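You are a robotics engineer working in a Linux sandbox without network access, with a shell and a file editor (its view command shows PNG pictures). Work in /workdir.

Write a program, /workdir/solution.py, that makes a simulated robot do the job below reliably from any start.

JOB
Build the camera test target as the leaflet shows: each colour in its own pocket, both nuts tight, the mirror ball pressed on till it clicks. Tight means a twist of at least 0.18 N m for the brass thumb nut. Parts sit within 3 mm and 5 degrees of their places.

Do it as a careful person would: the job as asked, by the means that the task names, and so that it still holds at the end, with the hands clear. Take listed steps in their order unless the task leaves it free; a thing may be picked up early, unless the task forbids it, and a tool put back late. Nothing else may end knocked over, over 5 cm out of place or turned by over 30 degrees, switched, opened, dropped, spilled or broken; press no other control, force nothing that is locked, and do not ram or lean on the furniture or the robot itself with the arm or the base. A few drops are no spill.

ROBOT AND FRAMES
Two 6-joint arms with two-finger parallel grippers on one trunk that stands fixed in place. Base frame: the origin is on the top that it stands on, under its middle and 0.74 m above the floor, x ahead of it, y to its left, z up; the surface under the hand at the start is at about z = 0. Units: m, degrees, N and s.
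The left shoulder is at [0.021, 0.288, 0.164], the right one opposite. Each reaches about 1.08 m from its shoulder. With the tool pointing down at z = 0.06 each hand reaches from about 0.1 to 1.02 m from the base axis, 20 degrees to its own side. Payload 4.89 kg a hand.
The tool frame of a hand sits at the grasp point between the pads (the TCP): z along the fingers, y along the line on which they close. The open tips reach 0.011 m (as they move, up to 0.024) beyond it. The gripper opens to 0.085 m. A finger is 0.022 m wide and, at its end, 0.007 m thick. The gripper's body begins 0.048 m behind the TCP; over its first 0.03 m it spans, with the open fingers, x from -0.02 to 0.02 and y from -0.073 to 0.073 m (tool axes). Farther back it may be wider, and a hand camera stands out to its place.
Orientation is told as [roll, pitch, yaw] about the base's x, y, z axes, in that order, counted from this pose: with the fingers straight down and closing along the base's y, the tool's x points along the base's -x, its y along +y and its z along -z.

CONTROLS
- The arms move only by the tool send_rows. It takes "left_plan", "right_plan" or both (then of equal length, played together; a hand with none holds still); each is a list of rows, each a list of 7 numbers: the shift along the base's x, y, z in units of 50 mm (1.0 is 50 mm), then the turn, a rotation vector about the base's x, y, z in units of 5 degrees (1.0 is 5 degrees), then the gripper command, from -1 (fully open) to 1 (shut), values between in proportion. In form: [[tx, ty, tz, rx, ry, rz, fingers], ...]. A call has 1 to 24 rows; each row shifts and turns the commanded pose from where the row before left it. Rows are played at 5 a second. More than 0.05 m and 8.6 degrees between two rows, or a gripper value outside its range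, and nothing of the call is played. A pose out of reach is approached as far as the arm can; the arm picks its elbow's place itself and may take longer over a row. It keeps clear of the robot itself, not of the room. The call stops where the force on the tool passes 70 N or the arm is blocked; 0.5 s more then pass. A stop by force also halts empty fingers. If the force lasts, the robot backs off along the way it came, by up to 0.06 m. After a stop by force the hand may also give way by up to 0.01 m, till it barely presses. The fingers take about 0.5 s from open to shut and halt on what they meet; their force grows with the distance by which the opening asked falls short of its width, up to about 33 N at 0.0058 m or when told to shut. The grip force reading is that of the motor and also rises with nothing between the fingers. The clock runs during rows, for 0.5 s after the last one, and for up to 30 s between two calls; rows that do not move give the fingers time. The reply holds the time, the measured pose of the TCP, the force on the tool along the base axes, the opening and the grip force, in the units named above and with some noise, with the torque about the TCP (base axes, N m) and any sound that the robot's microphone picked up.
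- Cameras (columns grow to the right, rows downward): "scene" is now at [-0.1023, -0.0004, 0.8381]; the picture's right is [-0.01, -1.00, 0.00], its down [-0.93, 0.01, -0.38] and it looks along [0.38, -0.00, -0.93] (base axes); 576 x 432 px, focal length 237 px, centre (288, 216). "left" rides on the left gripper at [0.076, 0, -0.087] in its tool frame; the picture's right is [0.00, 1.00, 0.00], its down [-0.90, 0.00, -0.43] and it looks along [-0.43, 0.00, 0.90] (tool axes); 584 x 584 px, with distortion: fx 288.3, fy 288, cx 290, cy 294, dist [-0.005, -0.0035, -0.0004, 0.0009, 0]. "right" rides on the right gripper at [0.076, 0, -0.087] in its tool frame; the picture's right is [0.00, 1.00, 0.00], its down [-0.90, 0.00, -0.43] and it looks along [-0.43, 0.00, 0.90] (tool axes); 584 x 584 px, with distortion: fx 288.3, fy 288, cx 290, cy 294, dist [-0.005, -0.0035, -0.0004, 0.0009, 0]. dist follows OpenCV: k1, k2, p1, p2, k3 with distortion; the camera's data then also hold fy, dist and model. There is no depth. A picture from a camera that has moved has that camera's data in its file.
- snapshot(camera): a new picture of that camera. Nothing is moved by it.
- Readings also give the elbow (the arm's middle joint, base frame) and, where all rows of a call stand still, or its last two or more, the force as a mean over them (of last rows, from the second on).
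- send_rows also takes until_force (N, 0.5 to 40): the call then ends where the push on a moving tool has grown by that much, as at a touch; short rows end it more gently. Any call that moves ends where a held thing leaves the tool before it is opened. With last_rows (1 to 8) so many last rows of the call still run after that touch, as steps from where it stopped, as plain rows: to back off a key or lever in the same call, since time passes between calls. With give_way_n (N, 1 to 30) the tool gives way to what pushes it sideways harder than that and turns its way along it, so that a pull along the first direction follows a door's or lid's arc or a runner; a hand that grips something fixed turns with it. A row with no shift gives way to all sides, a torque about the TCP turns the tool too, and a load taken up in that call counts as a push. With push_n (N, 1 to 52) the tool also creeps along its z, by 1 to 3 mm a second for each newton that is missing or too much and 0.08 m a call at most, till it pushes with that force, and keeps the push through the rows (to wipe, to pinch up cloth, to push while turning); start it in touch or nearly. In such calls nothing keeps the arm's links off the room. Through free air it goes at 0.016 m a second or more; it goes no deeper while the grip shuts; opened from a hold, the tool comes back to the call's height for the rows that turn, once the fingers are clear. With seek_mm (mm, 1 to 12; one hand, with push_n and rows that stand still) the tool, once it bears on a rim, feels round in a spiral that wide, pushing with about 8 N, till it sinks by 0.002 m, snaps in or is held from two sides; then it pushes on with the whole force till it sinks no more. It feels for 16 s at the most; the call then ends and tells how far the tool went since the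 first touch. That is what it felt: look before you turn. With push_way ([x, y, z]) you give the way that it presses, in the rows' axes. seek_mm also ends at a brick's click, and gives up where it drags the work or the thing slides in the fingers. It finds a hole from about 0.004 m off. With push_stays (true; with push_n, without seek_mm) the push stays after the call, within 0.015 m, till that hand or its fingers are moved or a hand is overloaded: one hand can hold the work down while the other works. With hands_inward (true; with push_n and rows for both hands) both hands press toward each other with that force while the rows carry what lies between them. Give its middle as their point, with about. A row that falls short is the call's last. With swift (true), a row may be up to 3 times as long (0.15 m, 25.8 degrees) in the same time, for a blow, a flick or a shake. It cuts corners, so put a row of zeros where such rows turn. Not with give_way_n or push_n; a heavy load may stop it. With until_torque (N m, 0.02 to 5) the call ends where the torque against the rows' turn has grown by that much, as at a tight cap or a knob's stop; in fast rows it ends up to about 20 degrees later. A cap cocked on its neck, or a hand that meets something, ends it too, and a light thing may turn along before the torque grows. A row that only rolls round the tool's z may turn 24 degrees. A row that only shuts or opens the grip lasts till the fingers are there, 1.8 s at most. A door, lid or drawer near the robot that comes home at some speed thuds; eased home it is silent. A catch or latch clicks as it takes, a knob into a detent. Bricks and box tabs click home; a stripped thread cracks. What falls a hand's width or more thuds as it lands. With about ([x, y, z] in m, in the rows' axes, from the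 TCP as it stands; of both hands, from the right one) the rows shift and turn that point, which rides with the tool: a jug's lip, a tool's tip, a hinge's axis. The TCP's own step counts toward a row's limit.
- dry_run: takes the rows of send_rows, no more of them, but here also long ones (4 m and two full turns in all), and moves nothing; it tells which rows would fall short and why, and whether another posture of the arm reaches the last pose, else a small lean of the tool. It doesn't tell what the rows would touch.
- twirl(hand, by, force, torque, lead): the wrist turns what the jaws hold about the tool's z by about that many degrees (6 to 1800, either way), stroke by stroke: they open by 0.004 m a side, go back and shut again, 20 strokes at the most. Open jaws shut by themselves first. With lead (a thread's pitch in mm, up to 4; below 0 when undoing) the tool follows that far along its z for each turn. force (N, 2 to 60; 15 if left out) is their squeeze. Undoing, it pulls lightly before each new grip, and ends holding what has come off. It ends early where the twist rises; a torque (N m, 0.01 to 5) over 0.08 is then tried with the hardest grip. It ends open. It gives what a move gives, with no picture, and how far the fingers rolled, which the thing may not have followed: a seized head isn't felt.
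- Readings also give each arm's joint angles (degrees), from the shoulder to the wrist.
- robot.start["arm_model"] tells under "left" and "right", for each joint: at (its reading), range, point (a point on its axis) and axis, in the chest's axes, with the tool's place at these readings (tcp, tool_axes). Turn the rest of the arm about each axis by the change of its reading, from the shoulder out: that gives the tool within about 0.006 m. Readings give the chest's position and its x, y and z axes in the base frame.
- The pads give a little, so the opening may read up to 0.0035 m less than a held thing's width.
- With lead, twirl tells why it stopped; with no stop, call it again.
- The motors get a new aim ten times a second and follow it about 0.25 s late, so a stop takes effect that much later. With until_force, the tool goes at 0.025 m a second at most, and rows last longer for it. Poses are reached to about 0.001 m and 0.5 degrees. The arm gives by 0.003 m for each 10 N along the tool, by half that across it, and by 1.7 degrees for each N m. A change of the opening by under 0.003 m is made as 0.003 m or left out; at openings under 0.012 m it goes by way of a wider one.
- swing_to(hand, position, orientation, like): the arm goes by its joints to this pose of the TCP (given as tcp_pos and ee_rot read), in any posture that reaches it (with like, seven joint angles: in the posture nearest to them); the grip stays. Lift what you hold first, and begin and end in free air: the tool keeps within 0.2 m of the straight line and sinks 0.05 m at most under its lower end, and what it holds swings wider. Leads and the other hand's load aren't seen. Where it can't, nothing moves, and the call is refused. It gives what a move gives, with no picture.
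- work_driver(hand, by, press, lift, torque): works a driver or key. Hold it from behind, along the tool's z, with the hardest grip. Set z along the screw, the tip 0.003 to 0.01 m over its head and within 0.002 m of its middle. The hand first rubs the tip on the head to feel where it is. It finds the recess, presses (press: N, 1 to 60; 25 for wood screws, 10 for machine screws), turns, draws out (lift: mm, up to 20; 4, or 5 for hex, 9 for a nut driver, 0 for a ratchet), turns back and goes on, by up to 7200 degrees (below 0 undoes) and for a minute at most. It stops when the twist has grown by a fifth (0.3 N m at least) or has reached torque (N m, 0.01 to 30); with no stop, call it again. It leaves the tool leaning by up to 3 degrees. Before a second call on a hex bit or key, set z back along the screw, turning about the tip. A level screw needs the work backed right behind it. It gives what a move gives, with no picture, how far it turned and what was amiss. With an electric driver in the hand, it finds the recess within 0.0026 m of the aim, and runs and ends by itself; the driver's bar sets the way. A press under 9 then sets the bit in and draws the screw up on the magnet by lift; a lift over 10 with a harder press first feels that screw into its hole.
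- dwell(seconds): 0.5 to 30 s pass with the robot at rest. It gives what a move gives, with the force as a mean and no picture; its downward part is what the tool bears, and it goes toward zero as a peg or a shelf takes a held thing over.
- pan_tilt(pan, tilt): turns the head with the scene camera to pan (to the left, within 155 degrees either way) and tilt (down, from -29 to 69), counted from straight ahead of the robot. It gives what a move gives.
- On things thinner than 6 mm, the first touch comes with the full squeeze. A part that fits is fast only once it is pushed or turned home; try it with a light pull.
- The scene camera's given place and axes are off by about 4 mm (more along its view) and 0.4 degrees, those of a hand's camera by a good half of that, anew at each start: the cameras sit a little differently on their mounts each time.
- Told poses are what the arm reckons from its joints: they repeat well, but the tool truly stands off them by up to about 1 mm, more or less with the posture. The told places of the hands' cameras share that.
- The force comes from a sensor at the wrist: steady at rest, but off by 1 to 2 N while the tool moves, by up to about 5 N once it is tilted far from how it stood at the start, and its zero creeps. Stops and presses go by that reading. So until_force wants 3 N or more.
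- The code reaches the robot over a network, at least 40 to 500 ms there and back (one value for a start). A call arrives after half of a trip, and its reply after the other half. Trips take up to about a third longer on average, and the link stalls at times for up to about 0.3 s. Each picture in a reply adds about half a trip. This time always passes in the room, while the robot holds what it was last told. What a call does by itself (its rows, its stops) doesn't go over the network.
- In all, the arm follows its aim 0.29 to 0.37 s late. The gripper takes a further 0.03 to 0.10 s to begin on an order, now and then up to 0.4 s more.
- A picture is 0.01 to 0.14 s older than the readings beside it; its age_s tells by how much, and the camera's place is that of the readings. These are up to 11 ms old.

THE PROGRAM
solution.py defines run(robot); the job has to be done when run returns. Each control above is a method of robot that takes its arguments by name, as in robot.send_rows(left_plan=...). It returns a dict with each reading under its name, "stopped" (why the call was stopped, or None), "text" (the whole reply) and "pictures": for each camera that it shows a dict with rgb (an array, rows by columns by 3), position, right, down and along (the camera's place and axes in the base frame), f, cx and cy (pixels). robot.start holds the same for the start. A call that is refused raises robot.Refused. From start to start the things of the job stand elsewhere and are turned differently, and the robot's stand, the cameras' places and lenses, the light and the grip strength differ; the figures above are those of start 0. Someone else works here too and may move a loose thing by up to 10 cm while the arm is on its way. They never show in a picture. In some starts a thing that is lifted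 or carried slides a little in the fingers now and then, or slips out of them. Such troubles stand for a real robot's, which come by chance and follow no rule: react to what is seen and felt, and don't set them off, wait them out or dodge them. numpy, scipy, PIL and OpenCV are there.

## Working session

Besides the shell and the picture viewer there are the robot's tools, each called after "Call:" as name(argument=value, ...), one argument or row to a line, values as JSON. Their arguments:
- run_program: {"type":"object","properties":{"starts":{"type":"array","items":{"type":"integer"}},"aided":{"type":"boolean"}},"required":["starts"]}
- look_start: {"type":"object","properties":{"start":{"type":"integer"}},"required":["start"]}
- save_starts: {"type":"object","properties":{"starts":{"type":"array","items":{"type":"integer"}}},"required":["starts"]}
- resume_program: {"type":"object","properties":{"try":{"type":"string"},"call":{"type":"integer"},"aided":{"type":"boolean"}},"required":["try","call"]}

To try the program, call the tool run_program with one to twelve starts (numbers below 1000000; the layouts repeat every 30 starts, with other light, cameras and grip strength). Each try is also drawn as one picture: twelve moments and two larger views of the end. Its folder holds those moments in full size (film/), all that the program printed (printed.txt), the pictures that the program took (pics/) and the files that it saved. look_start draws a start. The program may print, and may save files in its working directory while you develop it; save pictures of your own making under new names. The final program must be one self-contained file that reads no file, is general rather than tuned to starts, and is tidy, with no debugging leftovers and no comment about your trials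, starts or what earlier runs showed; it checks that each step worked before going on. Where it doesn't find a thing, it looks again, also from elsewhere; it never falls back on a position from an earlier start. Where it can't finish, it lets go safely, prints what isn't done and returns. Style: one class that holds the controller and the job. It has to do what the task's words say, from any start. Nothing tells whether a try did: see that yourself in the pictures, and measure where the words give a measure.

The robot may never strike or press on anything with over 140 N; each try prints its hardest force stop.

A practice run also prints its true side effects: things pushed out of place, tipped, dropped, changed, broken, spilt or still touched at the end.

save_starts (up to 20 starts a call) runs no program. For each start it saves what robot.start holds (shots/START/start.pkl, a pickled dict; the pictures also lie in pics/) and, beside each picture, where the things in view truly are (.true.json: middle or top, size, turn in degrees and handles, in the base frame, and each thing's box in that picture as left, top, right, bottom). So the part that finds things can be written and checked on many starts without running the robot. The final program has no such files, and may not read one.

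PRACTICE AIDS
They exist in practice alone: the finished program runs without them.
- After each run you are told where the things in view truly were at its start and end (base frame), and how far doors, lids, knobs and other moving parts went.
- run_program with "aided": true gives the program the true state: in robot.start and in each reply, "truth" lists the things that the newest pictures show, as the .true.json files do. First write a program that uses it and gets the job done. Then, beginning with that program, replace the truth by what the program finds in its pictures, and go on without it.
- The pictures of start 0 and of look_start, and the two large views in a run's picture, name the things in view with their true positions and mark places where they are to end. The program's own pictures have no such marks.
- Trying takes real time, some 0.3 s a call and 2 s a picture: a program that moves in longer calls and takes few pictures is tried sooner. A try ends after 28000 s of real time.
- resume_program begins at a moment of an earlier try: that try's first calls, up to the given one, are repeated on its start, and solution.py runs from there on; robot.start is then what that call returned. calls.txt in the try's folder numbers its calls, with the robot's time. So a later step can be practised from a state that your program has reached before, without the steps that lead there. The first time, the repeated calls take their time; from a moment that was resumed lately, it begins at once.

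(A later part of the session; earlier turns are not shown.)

```bash
cd /workdir; cat src/p0_head.py src/p0b_parts.py
```

```text
"""Builds the camera test target: six colour blocks, the window mask, two thumb nuts and the mirror ball.

A hand's pose is [x, y, z, roll, pitch, yaw] in m and degrees. A part's place is a 4 x 4 frame at the
middle of its foot. The base's own x runs along its long side and its y toward the stars.
"""
import itertools
import re
from types import SimpleNamespace

import cv2
import numpy as np
from scipy.optimize import least_squares, linear_sum_assignment
from scipy.spatial.transform import Rotation

SIDE = {"left": 1, "right": -1}
FINGERS_DOWN = np.diag([-1.0, 1.0, -1.0])
OPEN = 0.085
YAW_RANGE = {"left": (-165, 95), "right": (-95, 165)}
ARM_AXIS = {"left": (0.06, 0.42), "right": (0.06, -0.42)}
LEAN_RANGE = (-35, 62)
CLEAR_RAY = np.array([-0.096, 0.0, 0.995])

PLATE_TOP = 0.017
POCKETS = {
    "blue block": (0.056, 0.004, 0.010), "green block": (0.0, 0.004, 0.010), "red block": (-0.056, 0.004, 0.010),
    "yellow block": (0.056, -0.052, 0.010), "grey block": (0.0, -0.052, 0.010), "white block": (-0.056, -0.052, 0.010),
}
STUDS = {"first nut": (-0.104, -0.024, 0.038), "second nut": (0.104, -0.024, 0.038)}
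SEATS = {**POCKETS, "mask": (0.0, -0.024, 0.028), **STUDS, "ball": (0.0, 0.066, 0.028)}
COLOURS = {  # red, green and blue, as shares of the star labels' white
    "blue block": (0.21, 0.28, 0.68), "green block": (0.21, 0.64, 0.30), "red block": (0.74, 0.19, 0.18),
    "yellow block": (0.92, 0.77, 0.12), "grey block": (0.52, 0.52, 0.53), "white block": (0.97, 0.97, 0.96),
    **{name: (0.75, 0.56, 0.16) for name in STUDS},
}
PITCH = 0.001
NUT_SNUG = 0.0327
TIGHT = 0.26
BLOCK_ROUNDING = 0.0017
NUT_RADIUS = 0.0123
BALL_RADIUS = 0.020
BALL_HEIGHT = 0.042
STEM_RADIUS = 0.011


def frame(position=(0, 0, 0), turn=(0, 0, 0)):
    """The frame with this origin and this rotation vector (radians)."""
    result = np.eye(4)
    result[:3, :3] = cv2.Rodrigues(np.array(turn, float))[0]
    result[:3, 3] = position
    return result


def tool_frame(pose):
    result = frame(pose[:3])
    result[:3, :3] = Rotation.from_euler("xyz", pose[3:], degrees=True).as_matrix() @ FINGERS_DOWN
    return result


def carried(place, points):
    """Points given in the frame `place`, told in the frame that it stands in."""
    return np.asarray(points, float) @ place[:3, :3].T + place[:3, 3]


def inverse(place):
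    return np.linalg.inv(place)


def wrap(angle, period=360):
    return (angle + period / 2) % period - period / 2


def heading(place):
    return np.degrees(np.arctan2(place[1, 0], place[0, 0]))


def tilt(place):
    return np.degrees(np.arccos(np.clip(place[2, 2], -1, 1)))


def apart(first, second):
    return np.linalg.norm(first[:2, 3] - second[:2, 3])


def raised(pose, by):
    return pose + [0, 0, by, 0, 0, 0]


def corners(box):
    return np.array(list(itertools.product(*box)))


def gripper_boxes(opening):
    """Boxes in the tool frame round the fingers, their links and the palm, then the body, camera and wrist."""
    half = opening / 2
    tip = fingertip_reach(opening)
    boxes = []
    for side in (-1, 1):
        for thick, inner, outer, back, front in (
                (0.011, half, half + 0.008, tip - 0.038, tip),
                (0.012, half, half + 0.017, tip - 0.050, tip - 0.021),
                (0.018, half, min(half + 0.032, 0.073), -0.06, tip - 0.040),
                (0.020, min(half, 0.02), 0.066, -0.07, tip - 0.056)):
            boxes.append([(-thick, thick), sorted((side * inner, side * outer)), (back, front)])
    boxes += [[(-0.02, 0.02), (-0.073, 0.073), (-0.078, -0.048)], [(-0.04, 0.04), (-0.05, 0.05), (-0.16, -0.07)],
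              [(0.04, 0.10), (-0.03, 0.03), (-0.12, -0.07)], [(-0.06, 0.06), (-0.06, 0.06), (-0.31, -0.16)]]
    return np.array(boxes)


# An outline is an array of edge points, a row each: position, direction along the edge, the side from
# which it shows (zero: from all sides), and 1 for fine detail that only a close fit may use.

def rim(points, outward, shows=0):
    along = np.c_[-outward[:, 1], outward[:, 0], np.zeros(len(points))]
    return np.c_[points, along, shows * outward, np.zeros(len(points))]


def rectangle(middle, width, depth, spacing, shows=0):
    sides = []
    for outward, reach, length in (((1, 0, 0), width, depth), ((-1, 0, 0), width, depth),
                                   ((0, 1, 0), depth, width), ((0, -1, 0), depth, width)):
        along = np.linspace(0.003 - length / 2, length / 2 - 0.003, int(length / spacing))[:, None]
        points = np.add(middle, np.multiply(outward, reach / 2)) + along * [outward[1], outward[0], 0]
        sides.append(rim(points, np.tile(outward, (len(points), 1)), shows))
    return np.vstack(sides)


def circle(middle, radius, count, shows=0):
    angles = np.arange(count) * 2 * np.pi / count
    outward = np.c_[np.cos(angles), np.sin(angles), np.zeros(count)]
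    return rim(np.add(middle, radius * outward), outward, shows)


def star(middle):
    rays = np.vstack([circle(middle, radius, 36) for radius in (0.015, 0.019)])
    rays[:, 3:6] = np.c_[rays[:, 4], -rays[:, 3], rays[:, 5]]
    rays[:, 9] = 1
    return np.vstack([rays, rectangle(middle, 0.046, 0.046, 0.006)])


def placed_outline(place, outline):
    turned = outline[:, :9].reshape(-1, 3, 3) @ place[:3, :3].T
    turned[:, 0] += place[:3, 3]
    return np.c_[turned.reshape(-1, 9), outline[:, 9]]


def mask_outline():
    edges = []
    for level, shows in ((0.004, -1), (0.0, 1)):
        edges.append(rectangle((0, 0, level), 0.232, 0.112, 0.006, shows))
        edges += [rectangle((x, y, level), 0.03, 0.03, 0.006, -shows)
                  for x in (-0.056, 0, 0.056) for y in (-0.028, 0.028)]
    return np.vstack(edges)


def block_outline(eye, creases=True):
    """The block's rounded edges as seen from `eye`; creases are those between two faces in view."""
    middle, half = np.array([0, 0, 0.009]), np.array([0.018, 0.018, 0.009]) - BLOCK_ROUNDING
    edges = []
    for along, signs in itertools.product(np.eye(3), itertools.product((-1, 1), repeat=2)):
        faces = np.eye(3)[along == 0] * np.array(signs)[:, None]
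        axis = middle + half * faces.sum(0)
        seen = faces @ (eye - axis)
        crease = seen.min() > 0
        if seen.max() > 0 and (not crease or (creases and not along[2])):
            outward = faces.sum(0) if crease else np.abs(seen[::-1]) @ faces
            steps = np.arange(-half @ along + 0.0015, half @ along, 0.003)[:, None]
            points = axis + BLOCK_ROUNDING * outward / np.linalg.norm(outward) + steps * along
            edges.append(np.c_[points, np.tile([*along, 0, 0, 0, 0], (len(points), 1))])
    return np.vstack(edges)


def sunk_block_outline(eye):
    outline = block_outline(eye)
    return outline[outline[:, 2] > 0.012]


def cylinder_outline(eye, radius, low, high, rims):
    """The flanks of an upright cylinder as seen from `eye`, and its rims at the given levels."""
    edges = [circle((0, 0, level), radius, int(3000 * radius), (eye[2] > level) != (level == high)) for level in rims]
    for side in (-1, 1):
        angle = np.arctan2(eye[1], eye[0]) + side * np.arccos(min(radius / np.hypot(*eye[:2]), 1))
        edges.append([[radius * np.cos(angle), radius * np.sin(angle), level, 0, 0, 1, 0, 0, 0, 0]
                      for level in np.arange(low + 0.0015, high - 0.001, 0.0015)])
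    return np.vstack(edges)


def nut_outline(eye):
    """The knurled head, the hole and as much of the boss as the head leaves free, as seen from `eye`."""
    boss = cylinder_outline(eye, 0.007, 0, 0.006, (0,))
    if eye[2] > 0.006:
        crossing = boss[:, :2] + (eye[:2] - boss[:, :2]) * (0.006 - boss[:, 2:3]) / (eye[2] - boss[:, 2:3])
        boss = boss[np.linalg.norm(crossing, axis=1) > NUT_RADIUS + 0.001]
    hole = circle((0, 0, 0.016 * (eye[2] > 0.008)), 0.0032, 14)
    return np.vstack([cylinder_outline(eye, NUT_RADIUS, 0.0063, 0.0157, (0.0063, 0.0157)), hole, boss])


def ball_outline(eye):
    """The sphere's outline as seen from `eye`, and as much of the stem's as the sphere leaves free."""
    toward = eye - [0, 0, BALL_HEIGHT]
    facing = frame((0, 0, BALL_HEIGHT), Rotation.align_vectors([toward], [[0, 0, 1]])[0].as_rotvec())
    ratio = BALL_RADIUS / np.linalg.norm(toward)
    sphere = circle((0, 0, BALL_RADIUS * ratio), BALL_RADIUS * np.sqrt(1 - ratio ** 2), 48)
    stem = cylinder_outline(eye, STEM_RADIUS, 0, 0.023, (0,))
    rays = (eye - stem[:, :3]) / np.linalg.norm(eye - stem[:, :3], axis=1, keepdims=True)
    free = np.linalg.norm(np.cross(toward, rays), axis=1) > BALL_RADIUS + 0.0015
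    return np.vstack([placed_outline(facing, sphere), stem[free]])


def lattice(width, depth, levels, spacing):
    xs, ys = (np.linspace(-length / 2, length / 2, int(length / spacing) + 2) for length in (width, depth))
    return corners([xs, ys, levels])


def rings(*sections):
    """Points on circles about the z axis, each given by its level and radius."""
    return np.vstack([circle((0, 0, level), radius, 4 + int(700 * radius))[:, :3] for level, radius in sections])


OUTLINES = {"ball": ball_outline, "nut": nut_outline, "block": block_outline, "sunk block": sunk_block_outline,
            "held block": lambda eye: block_outline(eye, creases=False)}

# outline: edges that are searched for, those at the height `face` first; period: turn after which it looks the same;
# feet: heights at which it may stand; plain: the least rating of a real one; body: points all over it;
# middle: its centre's height; rests: tilts in which it can lie; radius: its reach round its axis;
# width, approach, release: openings; hold: where the tool's axis crosses its own; floor: the fingertips' height
# over its foot; leans: the tool's leans about the closing line, best first;
# lead: how far above its seat it first meets the base; play: how far above its seat it counts as home.
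PARTS = {
    "base": SimpleNamespace(face=0, period=360, yaw_step=2, feet=(0,), plain=0.55),
    "pocket": SimpleNamespace(outline=rectangle((0, 0, 0.007), 0.038, 0.038, 0.004)),
    "block": SimpleNamespace(
        outline=rectangle((0, 0, 0.018), 0.0355, 0.0355, 0.004),
        face=0.018, period=90, yaw_step=6, feet=(0.003, 0.010, 0.017, 0.027), plain=0.5,
        body=lattice(0.036, 0.036, (0, 0.009, 0.018), 0.008), middle=0.009, rests=(30, 90), radius=0.026,
        width=0.036, approach=0.050, release=0.043, hold=0.015, floor=0.009, leans=(0, 10, 20, 28, 35, -15, -28),
        lead=0.007, play=0.002),
    "mask": SimpleNamespace(
        outline=mask_outline(), face=0.004, period=180, yaw_step=2, feet=(0.002, 0.013, 0.026, 0.036), plain=0.55,
        body=np.vstack([lattice(0.232, 0.112, (0, 0.004), 0.014), lattice(0.046, 0.012, (0.012, 0.02), 0.007)]),
        middle=0.002, rests=(10,), radius=0.13,
        width=0.012, approach=0.030, release=0.026, hold=0.013, floor=0.007, leans=(0, 10, -10, 20, -20, 30, -30),
        lead=0.013, play=0.003),
    "nut": SimpleNamespace(
        outline=np.vstack([circle((0, 0, 0.016), NUT_RADIUS, 32), circle((0, 0, 0.016), 0.0032, 12)]),
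        face=0.016, period=0, yaw_step=1, feet=(-0.002, 0.004, 0.010, 0.017, 0.024, 0.032, 0.038), plain=0.45,
        body=rings((0, 0.007), (0.006, 0.0128), (0.016, 0.0128), (0.016, 0.005)),
        middle=0.010, rests=(47, 90, 180), radius=0.013,
        width=0.025, approach=0.040, release=0.034, hold=0.011, floor=0.004, leans=(25, 30, 35, 15, 0, -15, -28),
        lead=0.003, play=0.0015),
    "ball": SimpleNamespace(
        outline=circle((0, 0, BALL_HEIGHT), BALL_RADIUS, 48),
        face=0, period=0, yaw_step=1, feet=(-0.02, -0.012, -0.004, 0.004, 0.012, 0.020, 0.028), plain=0.27,
        body=rings((0, 0.011), (0.012, 0.011), (0.026, 0.012), (0.034, 0.0183), (0.042, 0.02), (0.05, 0.0183),
                   (0.058, 0.012), (0.062, 0.003)),
        middle=BALL_HEIGHT, rests=(55, 77, 100), radius=0.02,
        width=0.039, approach=0.060, release=0.055, hold=BALL_HEIGHT, floor=0.026, leans=(-10, -16, 0, -22, -28, -34),
        lead=0.009, play=0.005),
}


def kind_of(name):
    return name.split()[-1]


def facing(place, yaw, period):
    """The same place, told with the one of its like sides in front that is nearest to `yaw`."""
    turn = yaw - heading(place)
    return place @ frame(turn=(0, 0, np.radians(turn - wrap(turn, period) if period else turn)))


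def levelled(place):
    return frame(place[:3, 3], (0, 0, np.radians(heading(place))))


def toppled(place):
    return tilt(place) > 25


def closing_yaw(kind, place):
    """A yaw at which the jaws meet the part square, and the turn after which they do so again (0: any)."""
    if toppled(place) and tilt(place) < 160 and kind != "mask":
        if kind == "block":
            side = place[:3, np.abs(place[2, :2]).argmin()]
            return np.degrees(np.arctan2(-side[0], side[1])), 180
        return np.degrees(np.arctan2(place[1, 2], place[0, 2])), 180
    return heading(place), PARTS[kind].period


def upright_lean(held):
    """The lean in which the hand holds the part upright that has this place in the tool frame."""
    return wrap(180 - np.degrees(np.arctan2(held[0, 2], held[2, 2])))


def pose_of(tool, near):
    """The hand's pose for a tool frame, its angles unwound to lie nearest to those of the pose `near`."""
    angles = Rotation.from_matrix(tool[:3, :3] @ FINGERS_DOWN).as_euler("xyz", degrees=True)
    return np.r_[tool[:3, 3], near[3:] + wrap(angles - near[3:])]


def angle_between(first, second):
    return np.degrees(np.arctan2(np.linalg.norm(np.cross(first, second)), np.dot(first, second)))


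def fingertip_reach(opening):
    return np.interp(opening, [0.03, 0.05, 0.07, OPEN], [0.024, 0.0214, 0.0165, 0.011])


def grip_depth(room, lean):
    """How far the fingertips may pass a point that has so much room under it."""
    return (room - 0.009 * abs(np.sin(np.radians(lean)))) / np.cos(np.radians(lean))


def grip_pose(kind, place, yaw, lean):
    """The pose in which to take a part at this place, so as to hold it upright with about this lean."""
    part = PARTS[kind]
    hold = carried(place, (0, 0, part.hold))
    depth = grip_depth(part.hold - part.floor, lean)
    if toppled(place):
        ahead = place[:2, 2] @ [np.cos(np.radians(yaw)), np.sin(np.radians(yaw))]
        pitch = np.degrees(np.arctan2(ahead, place[2, 2]))
        lean = np.clip(lean + pitch, *LEAN_RANGE) if tilt(place) < 135 else -20
        depth = min(depth, grip_depth(hold[2] - carried(place, part.body)[:, 2].min() - 0.0022, lean))
    axis = tool_frame([0, 0, 0, 0, lean, yaw])[:3, 2]
    return np.r_[hold + (depth - fingertip_reach(part.width)) * axis, 0, lean, yaw]
```

```bash
cd /workdir; cat src/p1_motion.py src/p2_sight.py
```

```text
class TargetBuilder:
    def __init__(self, robot):
        self.robot = robot
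        self.reading = robot.start
        self.aim = {hand: np.r_[robot.start[hand + "_tcp_pos"], robot.start[hand + "_ee_rot"]] for hand in SIDE}
        self.opening = {hand: OPEN for hand in SIDE}
        self.mount = {hand: inverse(tool_frame(self.aim[hand])) @ self.camera_frame(robot.start["pictures"][hand])
                      for hand in SIDE}
        self.correction = {hand: np.eye(4) for hand in SIDE}
        self.calibrated = set()
        self.seated = set()
        self.mask_on_base = None
        self.white = {}
        self.base = None
        self.places = {}
        self.homes = {}
        self.rear = 0.385
        self.working = None
        self.held = None
        self.nut_levels = {}
        self.clicked = False
        self.spoilt = []

    # ---------------------------------------------------------------- moving

    def measured(self, hand):
        pose = np.r_[self.reading[hand + "_tcp_pos"], self.reading[hand + "_ee_rot"]]
        pose[3:] = self.aim[hand][3:] + wrap(pose[3:] - self.aim[hand][3:])
        return pose

    def gap(self, hand):
        return self.reading[hand + "_finger_gap"]

    def path(self, hand, goals, step, turn):
        """Poses from the commanded one through the goals, at most `step` m and `turn` degrees apart."""
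        poses = [self.aim[hand]]
        for goal in goals:
            start, change = poses[-1], goal - poses[-1]
            count = int(np.ceil(max(np.linalg.norm(change[:3]) / step, np.abs(change[3:]).sum() / turn, 1)))
            poses += [start + change * k / count for k in range(1, count + 1)]
        return np.array(poses)

    def rows(self, hand, poses):
        turns = Rotation.from_euler("xyz", poses[:, 3:], degrees=True)
        turns = (turns[1:] * turns[:-1].inv()).as_rotvec(degrees=True)
        fingers = np.full(len(turns), 1 - 2 * self.opening[hand] / OPEN)
        return np.c_[np.diff(poses[:, :3], axis=0) / 0.05, turns / 5, fingers].tolist()

    def move(self, hand, *goals, opening=None, step=0.045, turn=8.0, rest=0, **options):
        """Leads the hand through the goals; returns why it stopped short, or None."""
        if opening is not None:
            self.opening[hand] = opening
        goals = list(goals or [self.aim[hand]])
        poses = self.path(hand, goals + goals[-1:] * rest, step, turn)
        for first in range(0, len(poses) - 1, 24):
            part = poses[first:first + 25]
            self.reading = self.robot.send_rows(**{hand + "_plan": self.rows(hand, part)}, **options)
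            self.aim[hand] = part[-1]
            self.clicked |= re.search("heard.*(snap|click)", self.reading["text"]) is not None
            stopped = self.reading["stopped"] or ("out of reach" if "out of reach" in self.reading["text"] else None)
            if stopped:
                self.aim[hand] = self.measured(hand)
                return stopped
        error = self.measured(hand) - self.aim[hand]
        self.aim[hand] = self.aim[hand] + 0.35 * error
        return None

    def reachable(self, hand, *goals):
        poses = self.path(hand, goals, 0.25, 45)
        return "every row is in reach" in self.robot.dry_run(**{hand + "_plan": self.rows(hand, poses)})["text"]

    def view_pose(self, hand, point, angles, distance):
        """The pose from which the hand's camera has the point in the part of its picture that is free of fingers."""
        axes = tool_frame(np.r_[0, 0, 0, angles])[:3, :3]
        return np.r_[point - axes @ (self.mount[hand][:3, 3] + distance * CLEAR_RAY), angles]

    def known_places(self):
        return {**self.places, **{name: self.base @ frame(SEATS[name]) for name in self.seated}}

    def obstacles(self, but=None):
        """Points on the base and on the parts, as far as they are known."""
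        clouds = [np.empty((0, 3))]
        if self.base is not None:
            pins = [rings((0.027, 0.011 if name == "ball" else 0.006), (0.034, 0.003), (0.041, 0.003)) + [*SEATS[name][:2], 0]
                    for name in (*STUDS, "ball")]
            clouds.append(carried(self.base, np.vstack(pins + [lattice(0.236, 0.18, (PLATE_TOP - 0.003,), 0.014)])))
        clouds += [carried(place, PARTS[kind_of(name)].body) for name, place in self.known_places().items() if name != but]
        return np.vstack(clouds)

    def rear_risk(self, pose, opening):
        """How far (mm) the hand or its load reaches into the room that the leaflet and the tub may take up."""
        points = np.vstack([corners(box) for box in gripper_boxes(opening)])
        if self.held is not None:
            points = np.vstack([points, carried(self.held.place, PARTS[self.held.kind].body[::5])])
        x, y, z = carried(tool_frame(pose), points).T
        leaflet = np.minimum.reduce([x - self.rear - 0.5 * z, 0.29 - z, 0.34 - np.abs(y)])
        tub = np.minimum.reduce([x - max(self.rear, 0.40), 0.10 - z, -0.16 - y])
        return 1000 * max(leaflet.max(), tub.max(), 0)

    def crowding(self, pose, opening, cloud):
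        """How much (mm) the hand lacks of a safe distance from the points on its way down to the pose."""
        boxes = gripper_boxes(opening)
        points = np.vstack([carried(inverse(tool_frame(raised(pose, up))), cloud) for up in (0, 0.012, 0.03)])
        points = points[(points[:, 2] < 0.03) & (np.abs(points[:, :2]).max(1) < 0.11), None]
        outside = np.maximum(boxes[:, :, 0] - points, points - boxes[:, :, 1])
        distance = np.linalg.norm(np.maximum(outside, 0), axis=2) + np.minimum(outside.max(2), 0)
        return 1000 * max(0.005 - distance.min(initial=1), 0)

    def strain(self, hand, pose):
        """How much (mm) the wrist lacks of the distance that it needs from the arm's own foot."""
        wrist = carried(tool_frame(pose), (0, 0, -0.242))
        return 1000 * max(0.265 - np.linalg.norm(wrist[:2] - ARM_AXIS[hand]), 0)

    def route(self, hand, goal, level):
        """Waypoints up to the level, across and down to the goal; by a bend toward the robot if that is safer."""
        start = self.aim[hand]
        high = max(level, start[2], goal[2])
        first, last = raised(start, high - start[2]), raised(goal, high - goal[2])
        routes = [[first, last, goal]]
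        for x, up in ((0.28, 0.0), (0.22, 0.0), (0.28, 0.06), (0.34, 0.0)):
            middle = np.r_[x, np.clip((start[1] + goal[1]) / 2, -0.2, 0.2), high + up]
            routes.append([first, np.r_[middle, start[3:]], np.r_[middle, 0, 0, (start[5] + goal[5]) / 2],
                           np.r_[middle, goal[3:]], last, goal])
        risks = [round(max(self.rear_risk(pose, self.opening[hand]) for pose in self.path(hand, way, 0.05, 15)) / 5)
                 for way in routes]
        for k in np.argsort(risks, kind="stable"):
            if self.reachable(hand, *routes[k]):
                return routes[k]
        return None

    def travel(self, hand, goal, level=0.14, opening=None):
        """Brings the hand to rest at the goal, with the other one out of the way."""
        self.work_with(hand)
        way = self.route(hand, goal, level)
        if way is None:
            raise RuntimeError("no way leads there")
        stopped = self.move(hand, *way, opening=opening, rest=3)
        if stopped:
            raise RuntimeError(f"the hand stopped on its way ({stopped})")

    def park(self, hand):
        goal = np.array([0.42, 0.36 * SIDE[hand], 0.37, 0, 0, 0])
        self.move(hand, *(self.route(hand, goal, 0.37) or [raised(self.aim[hand], 0.1), goal]))

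    def work_with(self, hand):
        if self.working not in (None, hand):
            self.park(self.working)
        self.working = hand

    # ---------------------------------------------------------------- seeing

    @staticmethod
    def camera_frame(picture):
        left, _, right = np.linalg.svd(np.array([picture["right"], picture["down"], picture["along"]], float).T)
        place = frame(picture["position"])
        place[:3, :3] = left @ right
        return place

    def look(self, hand):
        """A picture from the hand's camera, with the pixels that the gripper hides struck out."""
        picture = self.robot.snapshot(camera=hand)["pictures"][hand]
        told = self.camera_frame(picture)
        view = SimpleNamespace(
            hand=hand, told=told, tool=told @ inverse(self.mount[hand]),
            image=cv2.GaussianBlur(picture["rgb"].astype(np.float32), (0, 0), 0.7),
            focal=np.array([picture["f"], picture.get("fy", picture["f"])]),
            centre=np.array([picture["cx"], picture["cy"]]), lens=picture.get("dist", [0.0] * 5),
            free=np.zeros(picture["rgb"].shape[:2], np.uint8))
        view.free[6:-6, 6:-6] = 1
        margin = 3 if hand in self.calibrated else 12
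        for box in gripper_boxes(self.gap(hand))[:-3]:
            self.strike_out(view, carried(view.tool, corners(box)), margin)
        return view

    def strike_out(self, view, points, margin):
        inside = carried(inverse(self.camera(view)), points)
        pixels = inside[:, :2] / np.maximum(inside[:, 2:], 0.005) * view.focal + view.centre
        hull = cv2.convexHull(np.round(pixels).astype(np.int32))
        cv2.fillConvexPoly(view.free, hull, 0)
        cv2.polylines(view.free, [hull], True, 0, 2 * margin)

    def camera(self, view):
        return view.told @ self.correction[view.hand]

    @staticmethod
    def project(view, camera, points):
        inside = (points - camera[:3, 3]) @ camera[:3, :3]
        depth = np.maximum(inside[..., 2], 1e-3)
        x, y = np.clip(inside[..., 0] / depth, -2, 2), np.clip(inside[..., 1] / depth, -2, 2)
        k1, k2, p1, p2, k3 = view.lens
        r2 = x * x + y * y
        gain = 1 + r2 * (k1 + r2 * (k2 + r2 * k3))
        bent = [x * gain + 2 * p1 * x * y + p2 * (r2 + 2 * x * x), y * gain + p1 * (r2 + 2 * y * y) + 2 * p2 * x * y]
        return np.stack(bent, -1) * view.focal + view.centre

    @staticmethod
    def sample(image, pixels, interpolation=cv2.INTER_LINEAR):
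        maps = pixels.reshape(len(pixels), -1, 2).astype(np.float32)
        return cv2.remap(image, maps, None, interpolation).reshape(pixels.shape[:-1] + image.shape[2:])

    def colour_at(self, view, points):
        """The median colour at those of the points that the view shows; None if it shows under half of them."""
        pixels = self.project(view, self.camera(view), points)
        shown = self.sample(view.free, pixels, cv2.INTER_NEAREST) > 0
        return np.median(self.sample(view.image, pixels)[shown], 0) if shown.mean() > 0.5 else None

    def visible_edges(self, view, camera, kind, place):
        """The outline's points that the view can show, in the part's frame, their pixels and picture normals."""
        eye = carried(inverse(place), camera[:3, 3])
        outline = OUTLINES[kind](eye) if kind in OUTLINES else self.outline(kind)
        outline = outline[((eye - outline[:, :3]) * outline[:, 6:9]).sum(1) >= 0]
        pixels = self.project(view, camera, carried(place, outline[:, :3]))
        along = self.project(view, camera, carried(place, outline[:, :3] + 1e-4 * outline[:, 3:6])) - pixels
        along /= np.linalg.norm(along, axis=1, keepdims=True) + 1e-12
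        shown = self.sample(view.free, pixels, cv2.INTER_NEAREST) > 0
        return outline[shown], pixels[shown], np.c_[-along[:, 1], along[:, 0]][shown], shown.mean()

    def edge_offsets(self, view, pixels, normals, reach):
        """How far along each normal the picture's edge lies, and how plain it is."""
        steps = np.arange(-reach - 2, reach + 2.01, 0.25)
        across = np.array([-1.5, 0, 1.5])[:, None] * np.c_[normals[:, 1], -normals[:, 0]][:, None, None]
        profile = self.sample(view.image, pixels[:, None, None] + steps[:, None, None] * normals[:, None, None] + across)
        profile = profile.mean(2)
        slope = np.linalg.norm(profile[:, 4:] - profile[:, :-4], axis=-1)
        steps = steps[2:-2]
        before, at, after = slope[:, :-2], slope[:, 1:-1], slope[:, 2:]
        merit = ((at >= before) & (at > after)) * np.sqrt(at) * np.exp(-0.5 * (steps[1:-1] / reach) ** 2)
        best = np.arange(len(pixels)), merit.argmax(1)
        shift = (before - after)[best] / (2 * (before - 2 * at + after)[best] - 1e-6)
        strength = at[best] * (merit[best] > 0)
        return steps[1:-1][best[1]] + 0.25 * np.clip(shift, -1, 1), strength ** 2 / (strength ** 2 + 36)

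    def agreement(self, view, kind, place):
        """How well the picture's edges run along the outline (1 at best), and the share of it in view."""
        outline, pixels, normals, share = self.visible_edges(view, self.camera(view), kind, place)
        if len(outline) < 6:
            return 0.0, 0.0
        offsets, plain = self.edge_offsets(view, pixels, normals, 1.5)
        tangents = np.c_[normals[:, 1], -normals[:, 0]]
        across, along = (((self.sample(view.image, pixels + way) - self.sample(view.image, pixels - way)) ** 2).sum(1)
                         for way in (normals, tangents))
        return float(np.mean((across - along) / (across + along + 60) * np.exp(-0.5 * (offsets / 1.2) ** 2))), share

    def fit(self, views, kind, place, spread, reaches=(4, 2.5, 1.5, 1.5), pivot=None, calibrate=False):
        """Moves the place till the part's outline lies on the pictures' edges.

        `spread` tells how far the place may be off along and about the axes of `pivot`. With `calibrate`
        the camera's seat on the hand is fitted as well, and each view may be off by a little.
        """
        pivot = place if pivot is None else pivot
        from_pivot = inverse(pivot) @ place
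        hand = views[0].hand
        spread = np.r_[spread, [0.003, 0.003, 0.005] + [0.006] * 3 + [0.0001] * 3 * len(views) if calibrate else []]

        def unpack(scaled):
            x = scaled * spread
            cameras = [self.camera(view) for view in views]
            if calibrate:
                seat = frame(x[6:9], x[9:12])
                cameras = [frame(shift) @ camera @ seat for shift, camera in zip(x[12:].reshape(-1, 3), cameras)]
            return pivot @ frame(x[:3], x[3:6]) @ from_pivot, cameras

        def errors(scaled, found, reach):
            where, cameras = unpack(scaled)
            misses = [((self.project(view, cameras[k], carried(where, points)) - pixels) * normals).sum(1) / reach * weight
                      for k, view, points, pixels, normals, weight in found]
            return np.concatenate(misses)

        scaled = np.zeros(len(spread))
        for reach in reaches:
            where, cameras = unpack(scaled)
            found = []
            for k, view in enumerate(views):
                outline, pixels, normals, _ = self.visible_edges(view, cameras[k], kind, where)
                used = (outline[:, 9] == 0) | (reach < 2)
                if used.any():
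                    offsets, plain = self.edge_offsets(view, pixels[used], normals[used], reach)
                    found.append((k, view, outline[used, :3], pixels[used] + offsets[:, None] * normals[used],
                                  normals[used], plain))
            if not found:
                break
            start, misses = scaled, errors(scaled, found, reach)
            slopes = np.array([errors(start + nudge, found, reach) - misses for nudge in 1e-3 * np.eye(len(start))]).T / 1e-3
            for _ in range(8):
                weights = 2 / (1 + ((misses + slopes @ (scaled - start)) / 0.3) ** 2)
                normal = slopes.T * weights
                scaled = np.linalg.solve(normal @ slopes + np.eye(len(start)), normal @ (slopes @ start - misses))
        if calibrate:
            x = scaled * spread
            self.correction[hand] = self.correction[hand] @ frame(x[6:9], x[9:12])
        return unpack(scaled)[0]

    def edge_field(self, views, grid, level):
        """Edge directions (as doubled angles) on a level plane, as all the views agree on them."""
        points = np.dstack([*grid, np.full(grid[0].shape, level)])
        total, count = 0, 0
        for view in views:
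            pixels = self.project(view, self.camera(view), points)
            flat = self.sample(view.image, pixels)
            dx, dy = (cv2.Sobel(flat, cv2.CV_32F, *order, scale=0.25) for order in ((1, 0), (0, 1)))
            xx, yy, xy = (cv2.GaussianBlur((a * b).sum(2), (0, 0), 0.6) for a, b in ((dx, dx), (dy, dy), (dx, dy)))
            shown = self.sample(view.free, pixels, cv2.INTER_NEAREST)
            total = total + np.dstack([xx - yy, 2 * xy]) * (shown / (xx + yy + 150))[..., None]
            count = count + shown
        return (total / np.maximum(count, 1)[..., None]).astype(np.float32)

    def candidates(self, views, kind, area, count):
        """The level places in the area (x from, x to, y from, y to) that the part's outline suits best."""
        part, cell = PARTS[kind], 0.0015
        outline = self.outline(kind)
        outline = outline[(outline[:, 2] >= part.face) | (kind == "base")]
        levels = np.round(outline[:, 2], 2)
        pad = int(np.hypot(outline[:, 0], outline[:, 1]).max() / cell) + 2
        xs, ys = (np.arange(low - pad * cell, high + pad * cell, cell) for low, high in (area[:2], area[2:]))
        best = np.zeros((len(ys) - 2 * pad, len(xs) - 2 * pad, 3), np.float32)
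        for foot in part.feet:
            layers = [(layer, self.edge_field(views, np.meshgrid(xs, ys), foot + np.median(layer[:, 2])))
                      for layer in (outline[levels == level] for level in np.unique(levels))]
            for yaw in np.radians(np.arange(0, part.period or 1, part.yaw_step)):
                score = 0
                for layer, field in layers:
                    turned = placed_outline(frame(turn=(0, 0, yaw)), layer)
                    column, row = (np.round(turned[:, :2] / cell).astype(int) + pad).T
                    doubled = 2 * np.arctan2(turned[:, 4], turned[:, 3])
                    pattern = np.zeros((2 * pad + 1, 2 * pad + 1, 2), np.float32)
                    np.add.at(pattern, (row, column), -np.c_[np.cos(doubled), np.sin(doubled)] / len(outline))
                    score = score + cv2.matchTemplate(field, pattern, cv2.TM_CCORR)
                better = score > best[..., 0]
                best[better] = np.c_[score[better], np.tile((foot, yaw), (better.sum(), 1))]
        places, score = [], best[..., 0].copy()
        while len(places) < count and score.max() > 0.15:
            row, column = np.unravel_index(score.argmax(), score.shape)
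            places.append(frame((xs[column + pad], ys[row + pad], best[row, column, 1]), (0, 0, best[row, column, 2])))
            cv2.circle(score, (int(column), int(row)), 10, 0, -1)
        return places

    def sparkle(self, view, place):
        """How busy the picture is, in both directions, where the middle of the mirror ball would show."""
        camera = self.camera(view)
        grid = np.stack(np.meshgrid(*[np.linspace(-0.012, 0.012, 13)] * 2), -1)
        points = carried(place, (0, 0, BALL_HEIGHT)) + grid @ camera[:3, :2].T
        patch = np.log(self.sample(view.image, self.project(view, camera, points)) + 20)
        busy = min(np.minimum(np.abs(np.diff(patch.mean(2), axis=axis)), 0.25).mean() for axis in (0, 1))
        return min(busy / 0.1, 1.0)

    def rating(self, views, kind, place):
        """The agreement over the views that show a fair share of the part."""
        scores, shares = np.array([self.agreement(view, kind, place) for view in views]).T
        shares = shares * (shares > 0.3)
        if kind == "ball":
            scores = scores * [self.sparkle(view, place) for view in views]
        return float(scores @ shares / max(shares.sum(), 0.3))

    def outline(self, kind):
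        if kind != "base":
            return PARTS[kind].outline
        plate = rectangle((0, 0, PLATE_TOP), 0.236, 0.18, 0.006)
        edges = [star((x, 0.063, PLATE_TOP)) for x in (-0.062, 0.062)]
        if self.mask_on_base is not None:
            return np.vstack(edges + [plate[plate[:, 1] > 0.04], placed_outline(self.mask_on_base, PARTS["mask"].outline)])
        return np.vstack(edges + [plate] + [rectangle((x, y, PLATE_TOP), 0.038, 0.038, 0.007)
                                            for name, (x, y, _) in POCKETS.items() if name not in self.seated])
```

```bash
cd /workdir; cat src/p3_find.py
```

```text
    # ---------------------------------------------------------------- finding

    def look_at(self, hand, point, choices, distance):
        """A picture of the point, with the first of the hand's orientations that is safe and in reach."""
        self.work_with(hand)
        opening, cloud = self.opening[hand], self.obstacles()
        hull = np.vstack([corners(box) for box in gripper_boxes(opening)])

        def risk(pose):
            lowness = 1000 * max(0.05 - carried(tool_frame(pose), hull)[:, 2].min(), 0)
            return round((self.rear_risk(pose, opening) + lowness) / 5 + self.strain(hand, pose) / 20
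                         + self.crowding(raised(pose, -0.005), opening, cloud))

        for pose in sorted((self.view_pose(hand, point, angles, distance) for angles in choices), key=risk)[:16]:
            if self.route(hand, pose, 0.14) is not None:
                self.travel(hand, pose)
                return self.look(hand)
        raise RuntimeError("no place to look from")

    def look_down(self, hand, point, yaw, distance=0.22):
        choices = [(0, lean, turn) for lean in (0, 10, 20, 30) for turn in (yaw, 0, -45 * SIDE[hand], -90 * SIDE[hand])]
        return self.look_at(hand, point, choices, distance)

    def look_aslant(self, hand, point, slant, eyes, distance=0.21):
        """A picture along a line about `slant` degrees from the plumb line, and from the lines to the other eyes."""
        def cost(angles):
            pose = self.view_pose(hand, point, angles, distance)
            ray = tool_frame(pose)[:3, :3] @ CLEAR_RAY
            alike = sum(max(1.2 * slant - angle_between(ray, point - eye), 0) for eye in eyes)
            return (abs(angle_between(ray, (0, 0, -1)) - slant) + alike + abs(angles[2] - self.aim[hand][5]) / 20
                    + self.strain(hand, pose))

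        low, high = YAW_RANGE[hand]
        choices = itertools.product(range(-45, 46, 15), range(-30, 46, 15), range(low + 25, high - 20, 30))
        return self.look_at(hand, point, sorted(choices, key=cost)[:80], distance)

    def look_round(self, hand, point, slant, count, eyes=(), distance=0.21):
        views = []
        for _ in range(count):
            views.append(self.look_aslant(hand, point, slant, [*eyes, *(view.told[:3, 3] for view in views)], distance))
        return views

    def surveys(self, hand, y):
        """Pairs of pictures from high up, each with the area that it covers: first near y, then farther off."""
        side = SIDE[hand]
        middles = [side * np.clip(side * y, -0.1, 0.21)] + sorted((0.21 * side, 0, -0.18 * side), key=lambda m: abs(m - y))
        for count, middle in enumerate(middles):
            x, height = (0.32, 0.32) if count % 2 == 0 else (0.29, 0.29)
            views = []
            for across in sorted((middle - 0.09, middle + 0.09), key=lambda value: abs(value - self.aim[hand][1])):
                self.travel(hand, np.array([x + 0.04 * (side * across > 0.25) * (count % 2), across, height, 0, 0, 0]))
                views.append(self.look(hand))
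            yield views, (0.07, self.rear + 0.08, middle - 0.33, middle + 0.33)

    def set_base(self, place):
        self.base = levelled(place)
        self.base[2, 3] = 0
        self.rear = max(self.rear, carried(place, corners([(-0.118, 0.118), (-0.09, 0.09), (0,)]))[:, 0].max() + 0.025)

    def search_base(self, hand):
        for views, area in self.surveys(hand, 0.08 * SIDE[hand]):
            for shown in (views, views[1:]):
                places = [self.fit(shown, "base", place, (0.005, 0.005, 0.004, 0.002, 0.002, 0.03))
                          for place in self.candidates(shown, "base", area, 3)]
                ratings = [self.rating(shown, "base", place) for place in places]
                if max(ratings, default=0) > PARTS["base"].plain:
                    return self.set_base(places[np.argmax(ratings)])
        raise RuntimeError("the base isn't to be seen")

    def calibrate(self, hand):
        """Finds how the camera really sits on the hand, from five pictures of the base."""
        for attempt in range(3):
            if self.base is None or attempt:
                self.search_base(hand)
            middle = carried(self.base, (0, 0, PLATE_TOP))
            views = [self.look_at(hand, middle, [np.multiply(angles, share) for share in (1, 0.7, 0.4)], distance)
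                     for angles, distance in (((0, 0, 0), 0.22), ((0, 0, 70), 0.24), ((25, 0, 0), 0.24),
                                              ((-25, 0, 0), 0.24), ((0, 0, -70), 0.20))]
            place = self.fit(views, "base", self.base, (0.005, 0.005, 0, 0, 0, 0.02), (10, 8, 5, 3, 2, 1.5, 1.5),
                             calibrate=True)
            if min(self.rating([view], "base", place) for view in views) > 0.6:
                labels = carried(place, corners([(-0.0815, -0.0425, 0.0425, 0.0815), (0.0435, 0.0825), (PLATE_TOP,)]))
                whites = [self.colour_at(view, labels) for view in views]
                self.white[hand] = np.median([white for white in whites if white is not None], 0)
                self.calibrated.add(hand)
                return self.set_base(place)
            self.correction[hand] = np.eye(4)
        raise RuntimeError("the pictures of the base don't agree")

    def base_in(self, views):
        """Follows the base in these pictures; False if it isn't near where it was."""
        place = self.fit(views, "base", self.base, (0.003, 0.003, 0.0003, 0.001, 0.001, 0.02), (6, 4, 2.5, 1.5, 1.5))
        found = min(self.rating([view], "base", place) for view in views) > PARTS["base"].plain
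        if found:
            self.set_base(place)
        return found

    def look_at_base(self, hand, both_sides=False):
        for _ in range(3):
            middle = carried(self.base, (0, 0, PLATE_TOP))
            if both_sides:
                views = [self.look_at(hand, middle, [(roll, 0, 0), (roll / 2, 0, 0), (0, 0, 3 * roll)], 0.22)
                         for roll in (-22, 22)]
            else:
                views = [self.look_down(hand, middle, np.clip(self.aim[hand][5], -70, 70))]
            if self.base_in(views):
                return views
            self.search_base(hand)
        raise RuntimeError("the base isn't plain to see")

    def locate(self, views, shape, place):
        """The part's place near this one: level, unless it is toppled or the pictures plainly show it cocked."""
        part, reaches = PARTS[kind_of(shape)], (6, 4, 2.5, 1.5)
        cock = 0.005 / part.radius
        if tilt(place) > 5:
            pivot = frame(carried(place, (0, 0, part.middle)))
            return self.fit(views, shape, place, (0.003, 0.003, 0.002, cock / 4, cock / 4, 0.08), reaches, pivot)
        places = [self.fit(views, shape, levelled(place), (0.003, 0.003, 0.002, cock / 20, cock / 20, 0.08), reaches)]
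        for x, y in ((cock, 0), (-cock, 0), (0, cock), (0, -cock)):
            guess = levelled(place) @ frame((0, 0, 0.003), (x, y, 0))
            places.append(self.fit(views, shape, guess, (0.004, 0.004, 0.004, cock, cock, 0.08), reaches))
        ratings = [self.rating(views, shape, place) * (0.8 if count else 1) for count, place in enumerate(places)]
        return places[np.argmax(ratings)]

    def top_colour(self, views, kind, place):
        """The colour of the part's top, from the view with the least glare."""
        part = PARTS[kind]
        ring = carried(place, circle((0, 0, part.face), 0.008 if kind == "nut" else 0.011, 12)[:, :3])
        if toppled(place):
            ring = circle(carried(place, (0, 0, part.middle)), 0.006, 12)[:, :3]
        colours = [colour / self.white[view.hand] for view in views
                   for colour in [self.colour_at(view, ring)] if colour is not None]
        return min(colours, key=np.sum, default=np.zeros(3))

    def off_colour(self, name, views, place):
        """How far the colour at this place is from the named part's, allowing for sheen; under 1 it may be that."""
        kind = kind_of(name)
        if kind not in ("block", "nut"):
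            return 0.0
        colour = self.top_colour(views, kind, place)
        if kind == "nut":
            return 0.0 if colour[0] > 1.5 * colour[2] else 2.0
        return min(np.linalg.norm(np.sqrt(colour) - np.sqrt(np.add(COLOURS[name], sheen))) / 0.4 + 1.2 * sheen
                   for sheen in (0, 0.1, 0.2, 0.3))

    def misfit(self, name, views, place):
        """How little the thing at this place looks like the named part; under 1 it may be that part."""
        kind = kind_of(name)
        doubts = (1 - self.rating(views, kind, place)) / (1 - PARTS[kind].plain), self.off_colour(name, views, place)
        return max(doubts) if max(doubts) > 1 else 0.3 * doubts[0] + 0.7 * doubts[1]

    def is_free(self, kind, place):
        """Whether a loose part can lie there: not inside the base, nor where one of its kind is built in."""
        x, y, z = carried(inverse(self.base), place[:3, 3])
        if kind != "ball" and abs(x) < 0.105 and abs(y) < 0.08 and z < 0.005:
            return False
        return all(np.hypot(x - SEATS[name][0], y - SEATS[name][1]) > 0.012 for name in self.seated if kind_of(name) == kind)

    def note_parts(self, views, area, kind):
        """Notes where the loose parts of one kind stand in these pictures."""
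        names = [name for name in SEATS if kind_of(name) == kind and name not in self.seated]
        places = [self.fit(views, kind, place, (0.004, 0.004, 0.004, 0.01, 0.01, 0.1))
                  for place in self.candidates(views, kind, area, 4 if kind == "mask" else 20)]
        distinct = []
        for place in sorted(places, key=lambda place: -self.rating(views, kind, place)):
            if self.is_free(kind, place) and all(apart(place, other) > 0.02 for other in distinct):
                distinct.append(place)
        misfits = np.minimum([[self.misfit(name, views, place) for place in distinct] for name in names], 1)
        stayed = [[name in self.places and apart(place, self.places[name]) < 0.01 for place in distinct] for name in names]
        for row, column in zip(*linear_sum_assignment((misfits - 0.2 * np.array(stayed)).reshape(len(names), -1))):
            name, place = names[row], distinct[column]
            in_all = all(self.agreement(view, kind, place)[1] > 0.8 for view in views)
            if misfits[row, column] < 1 and (in_all or name not in self.places):
                self.places[name] = place
                self.homes.setdefault(name, place)

    def colour_spots(self, views, area, name):
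        """The points in the area at which the pictures agree best on a small patch of the part's colour."""
        xs, ys = np.arange(*area[:2], 0.002), np.arange(*area[2:], 0.002)
        levels = np.arange(0.008, 0.05, 0.005)
        wanted, scores = np.array(COLOURS[name]), []
        for level in levels:
            points = np.dstack([*np.meshgrid(xs, ys), np.full((len(ys), len(xs)), level)])
            alike, count = 1, 0
            for view in views:
                pixels = self.project(view, self.camera(view), points)
                colour = self.sample(view.image, pixels) / self.white[view.hand] + 0.01
                hue = np.linalg.norm(colour / colour.sum(2, keepdims=True) - wanted / wanted.sum(), axis=2) / 0.1
                brightness = np.log(colour.sum(2) / wanted.sum()) / (0.5 if kind_of(name) == "block" else 1.5)
                shown = self.sample(view.free, pixels, cv2.INTER_NEAREST) > 0
                alike, count = np.minimum(alike, np.where(shown, np.exp(-hue ** 2 - brightness ** 2), 1)), count + shown
            alike = alike * count / len(views)
            scores.append(cv2.GaussianBlur(alike, (0, 0), 4) - cv2.GaussianBlur(alike, (0, 0), 12))
        score, spots = np.max(scores, 0), []
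        while len(spots) < 8 and score.max() > 0.06:
            row, column = np.unravel_index(score.argmax(), score.shape)
            spots.append(np.array([xs[column], ys[row], levels[np.argmax(scores, 0)[row, column]]]))
            cv2.circle(score, (int(column), int(row)), 12, 0, -1)
        return spots

    def resting_place(self, views, kind, middle, yaw):
        """Of all the ways in which a part can rest with its middle near this point, the one that the pictures show."""
        part = PARTS[kind]
        turns = [(yaw + turn, 0, 0) for turn in (range(0, 90, 18) if kind == "block" else [0])]
        turns += [(azimuth, rest, (yaw - azimuth) * (kind == "mask")) for rest in part.rests
                  for azimuth in (range(0, 360, 24) if rest < 180 else [0])]
        places = []
        for turn in turns:
            guess = frame(middle, Rotation.from_euler("ZYZ", turn, degrees=True).as_rotvec()) @ frame((0, 0, -part.middle))
            cock = 0.15 if turn[1] % 180 else 0.01
            pivot = frame(middle, (0, 0, np.radians(turn[0])))
            places.append(self.fit(views, kind, guess, (0.004, 0.004, 0.005, cock / 3, cock, 0.2), (8, 5, 3, 2, 1.5), pivot))
        self.note("rests", sorted([(round(self.rating(views, kind, place), 2), round(tilt(place))) for place in places])[::-1][:4])
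        return max(places, key=lambda place: self.rating(views, kind, place) + 0.04 * (tilt(place) < 2))

    def search(self, hand, name, y):
        """Finds a part that has been dropped or moved, in whatever way it now rests."""
        kind = kind_of(name)
        part, tried = PARTS[kind], []
        for views, area in self.surveys(hand, y):
            self.base_in(views)
            self.note_parts(views, area, kind)
            standing = self.places.pop(name, None)
            others = [carried(place, (0, 0, PARTS[kind_of(other)].middle)) for other, place in self.known_places().items()]
            spots = [] if standing is None else [carried(standing, (0, 0, part.middle))]
            if name in COLOURS:
                spots += [spot for spot in self.colour_spots(views, area, name)
                          if all(np.linalg.norm(spot - other) > 0.02 for other in others)][:2]
            for spot in spots:
                if all(np.linalg.norm(spot - other) > 0.008 for other in tried):
                    tried.append(spot)
                    close = self.look_round(hand, spot, 35, 3, distance=0.25 if kind == "mask" else 0.21)
                    place = self.resting_place(close, kind, spot, 0 if standing is None else heading(standing))
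                    self.note("spot", spot * 1e3, "%.2f" % self.misfit(name, close, place), place)
                    if self.misfit(name, close, place) < 1:
                        self.places[name] = place
                        self.homes.setdefault(name, place)
                        return
        raise RuntimeError("it isn't to be seen")
```

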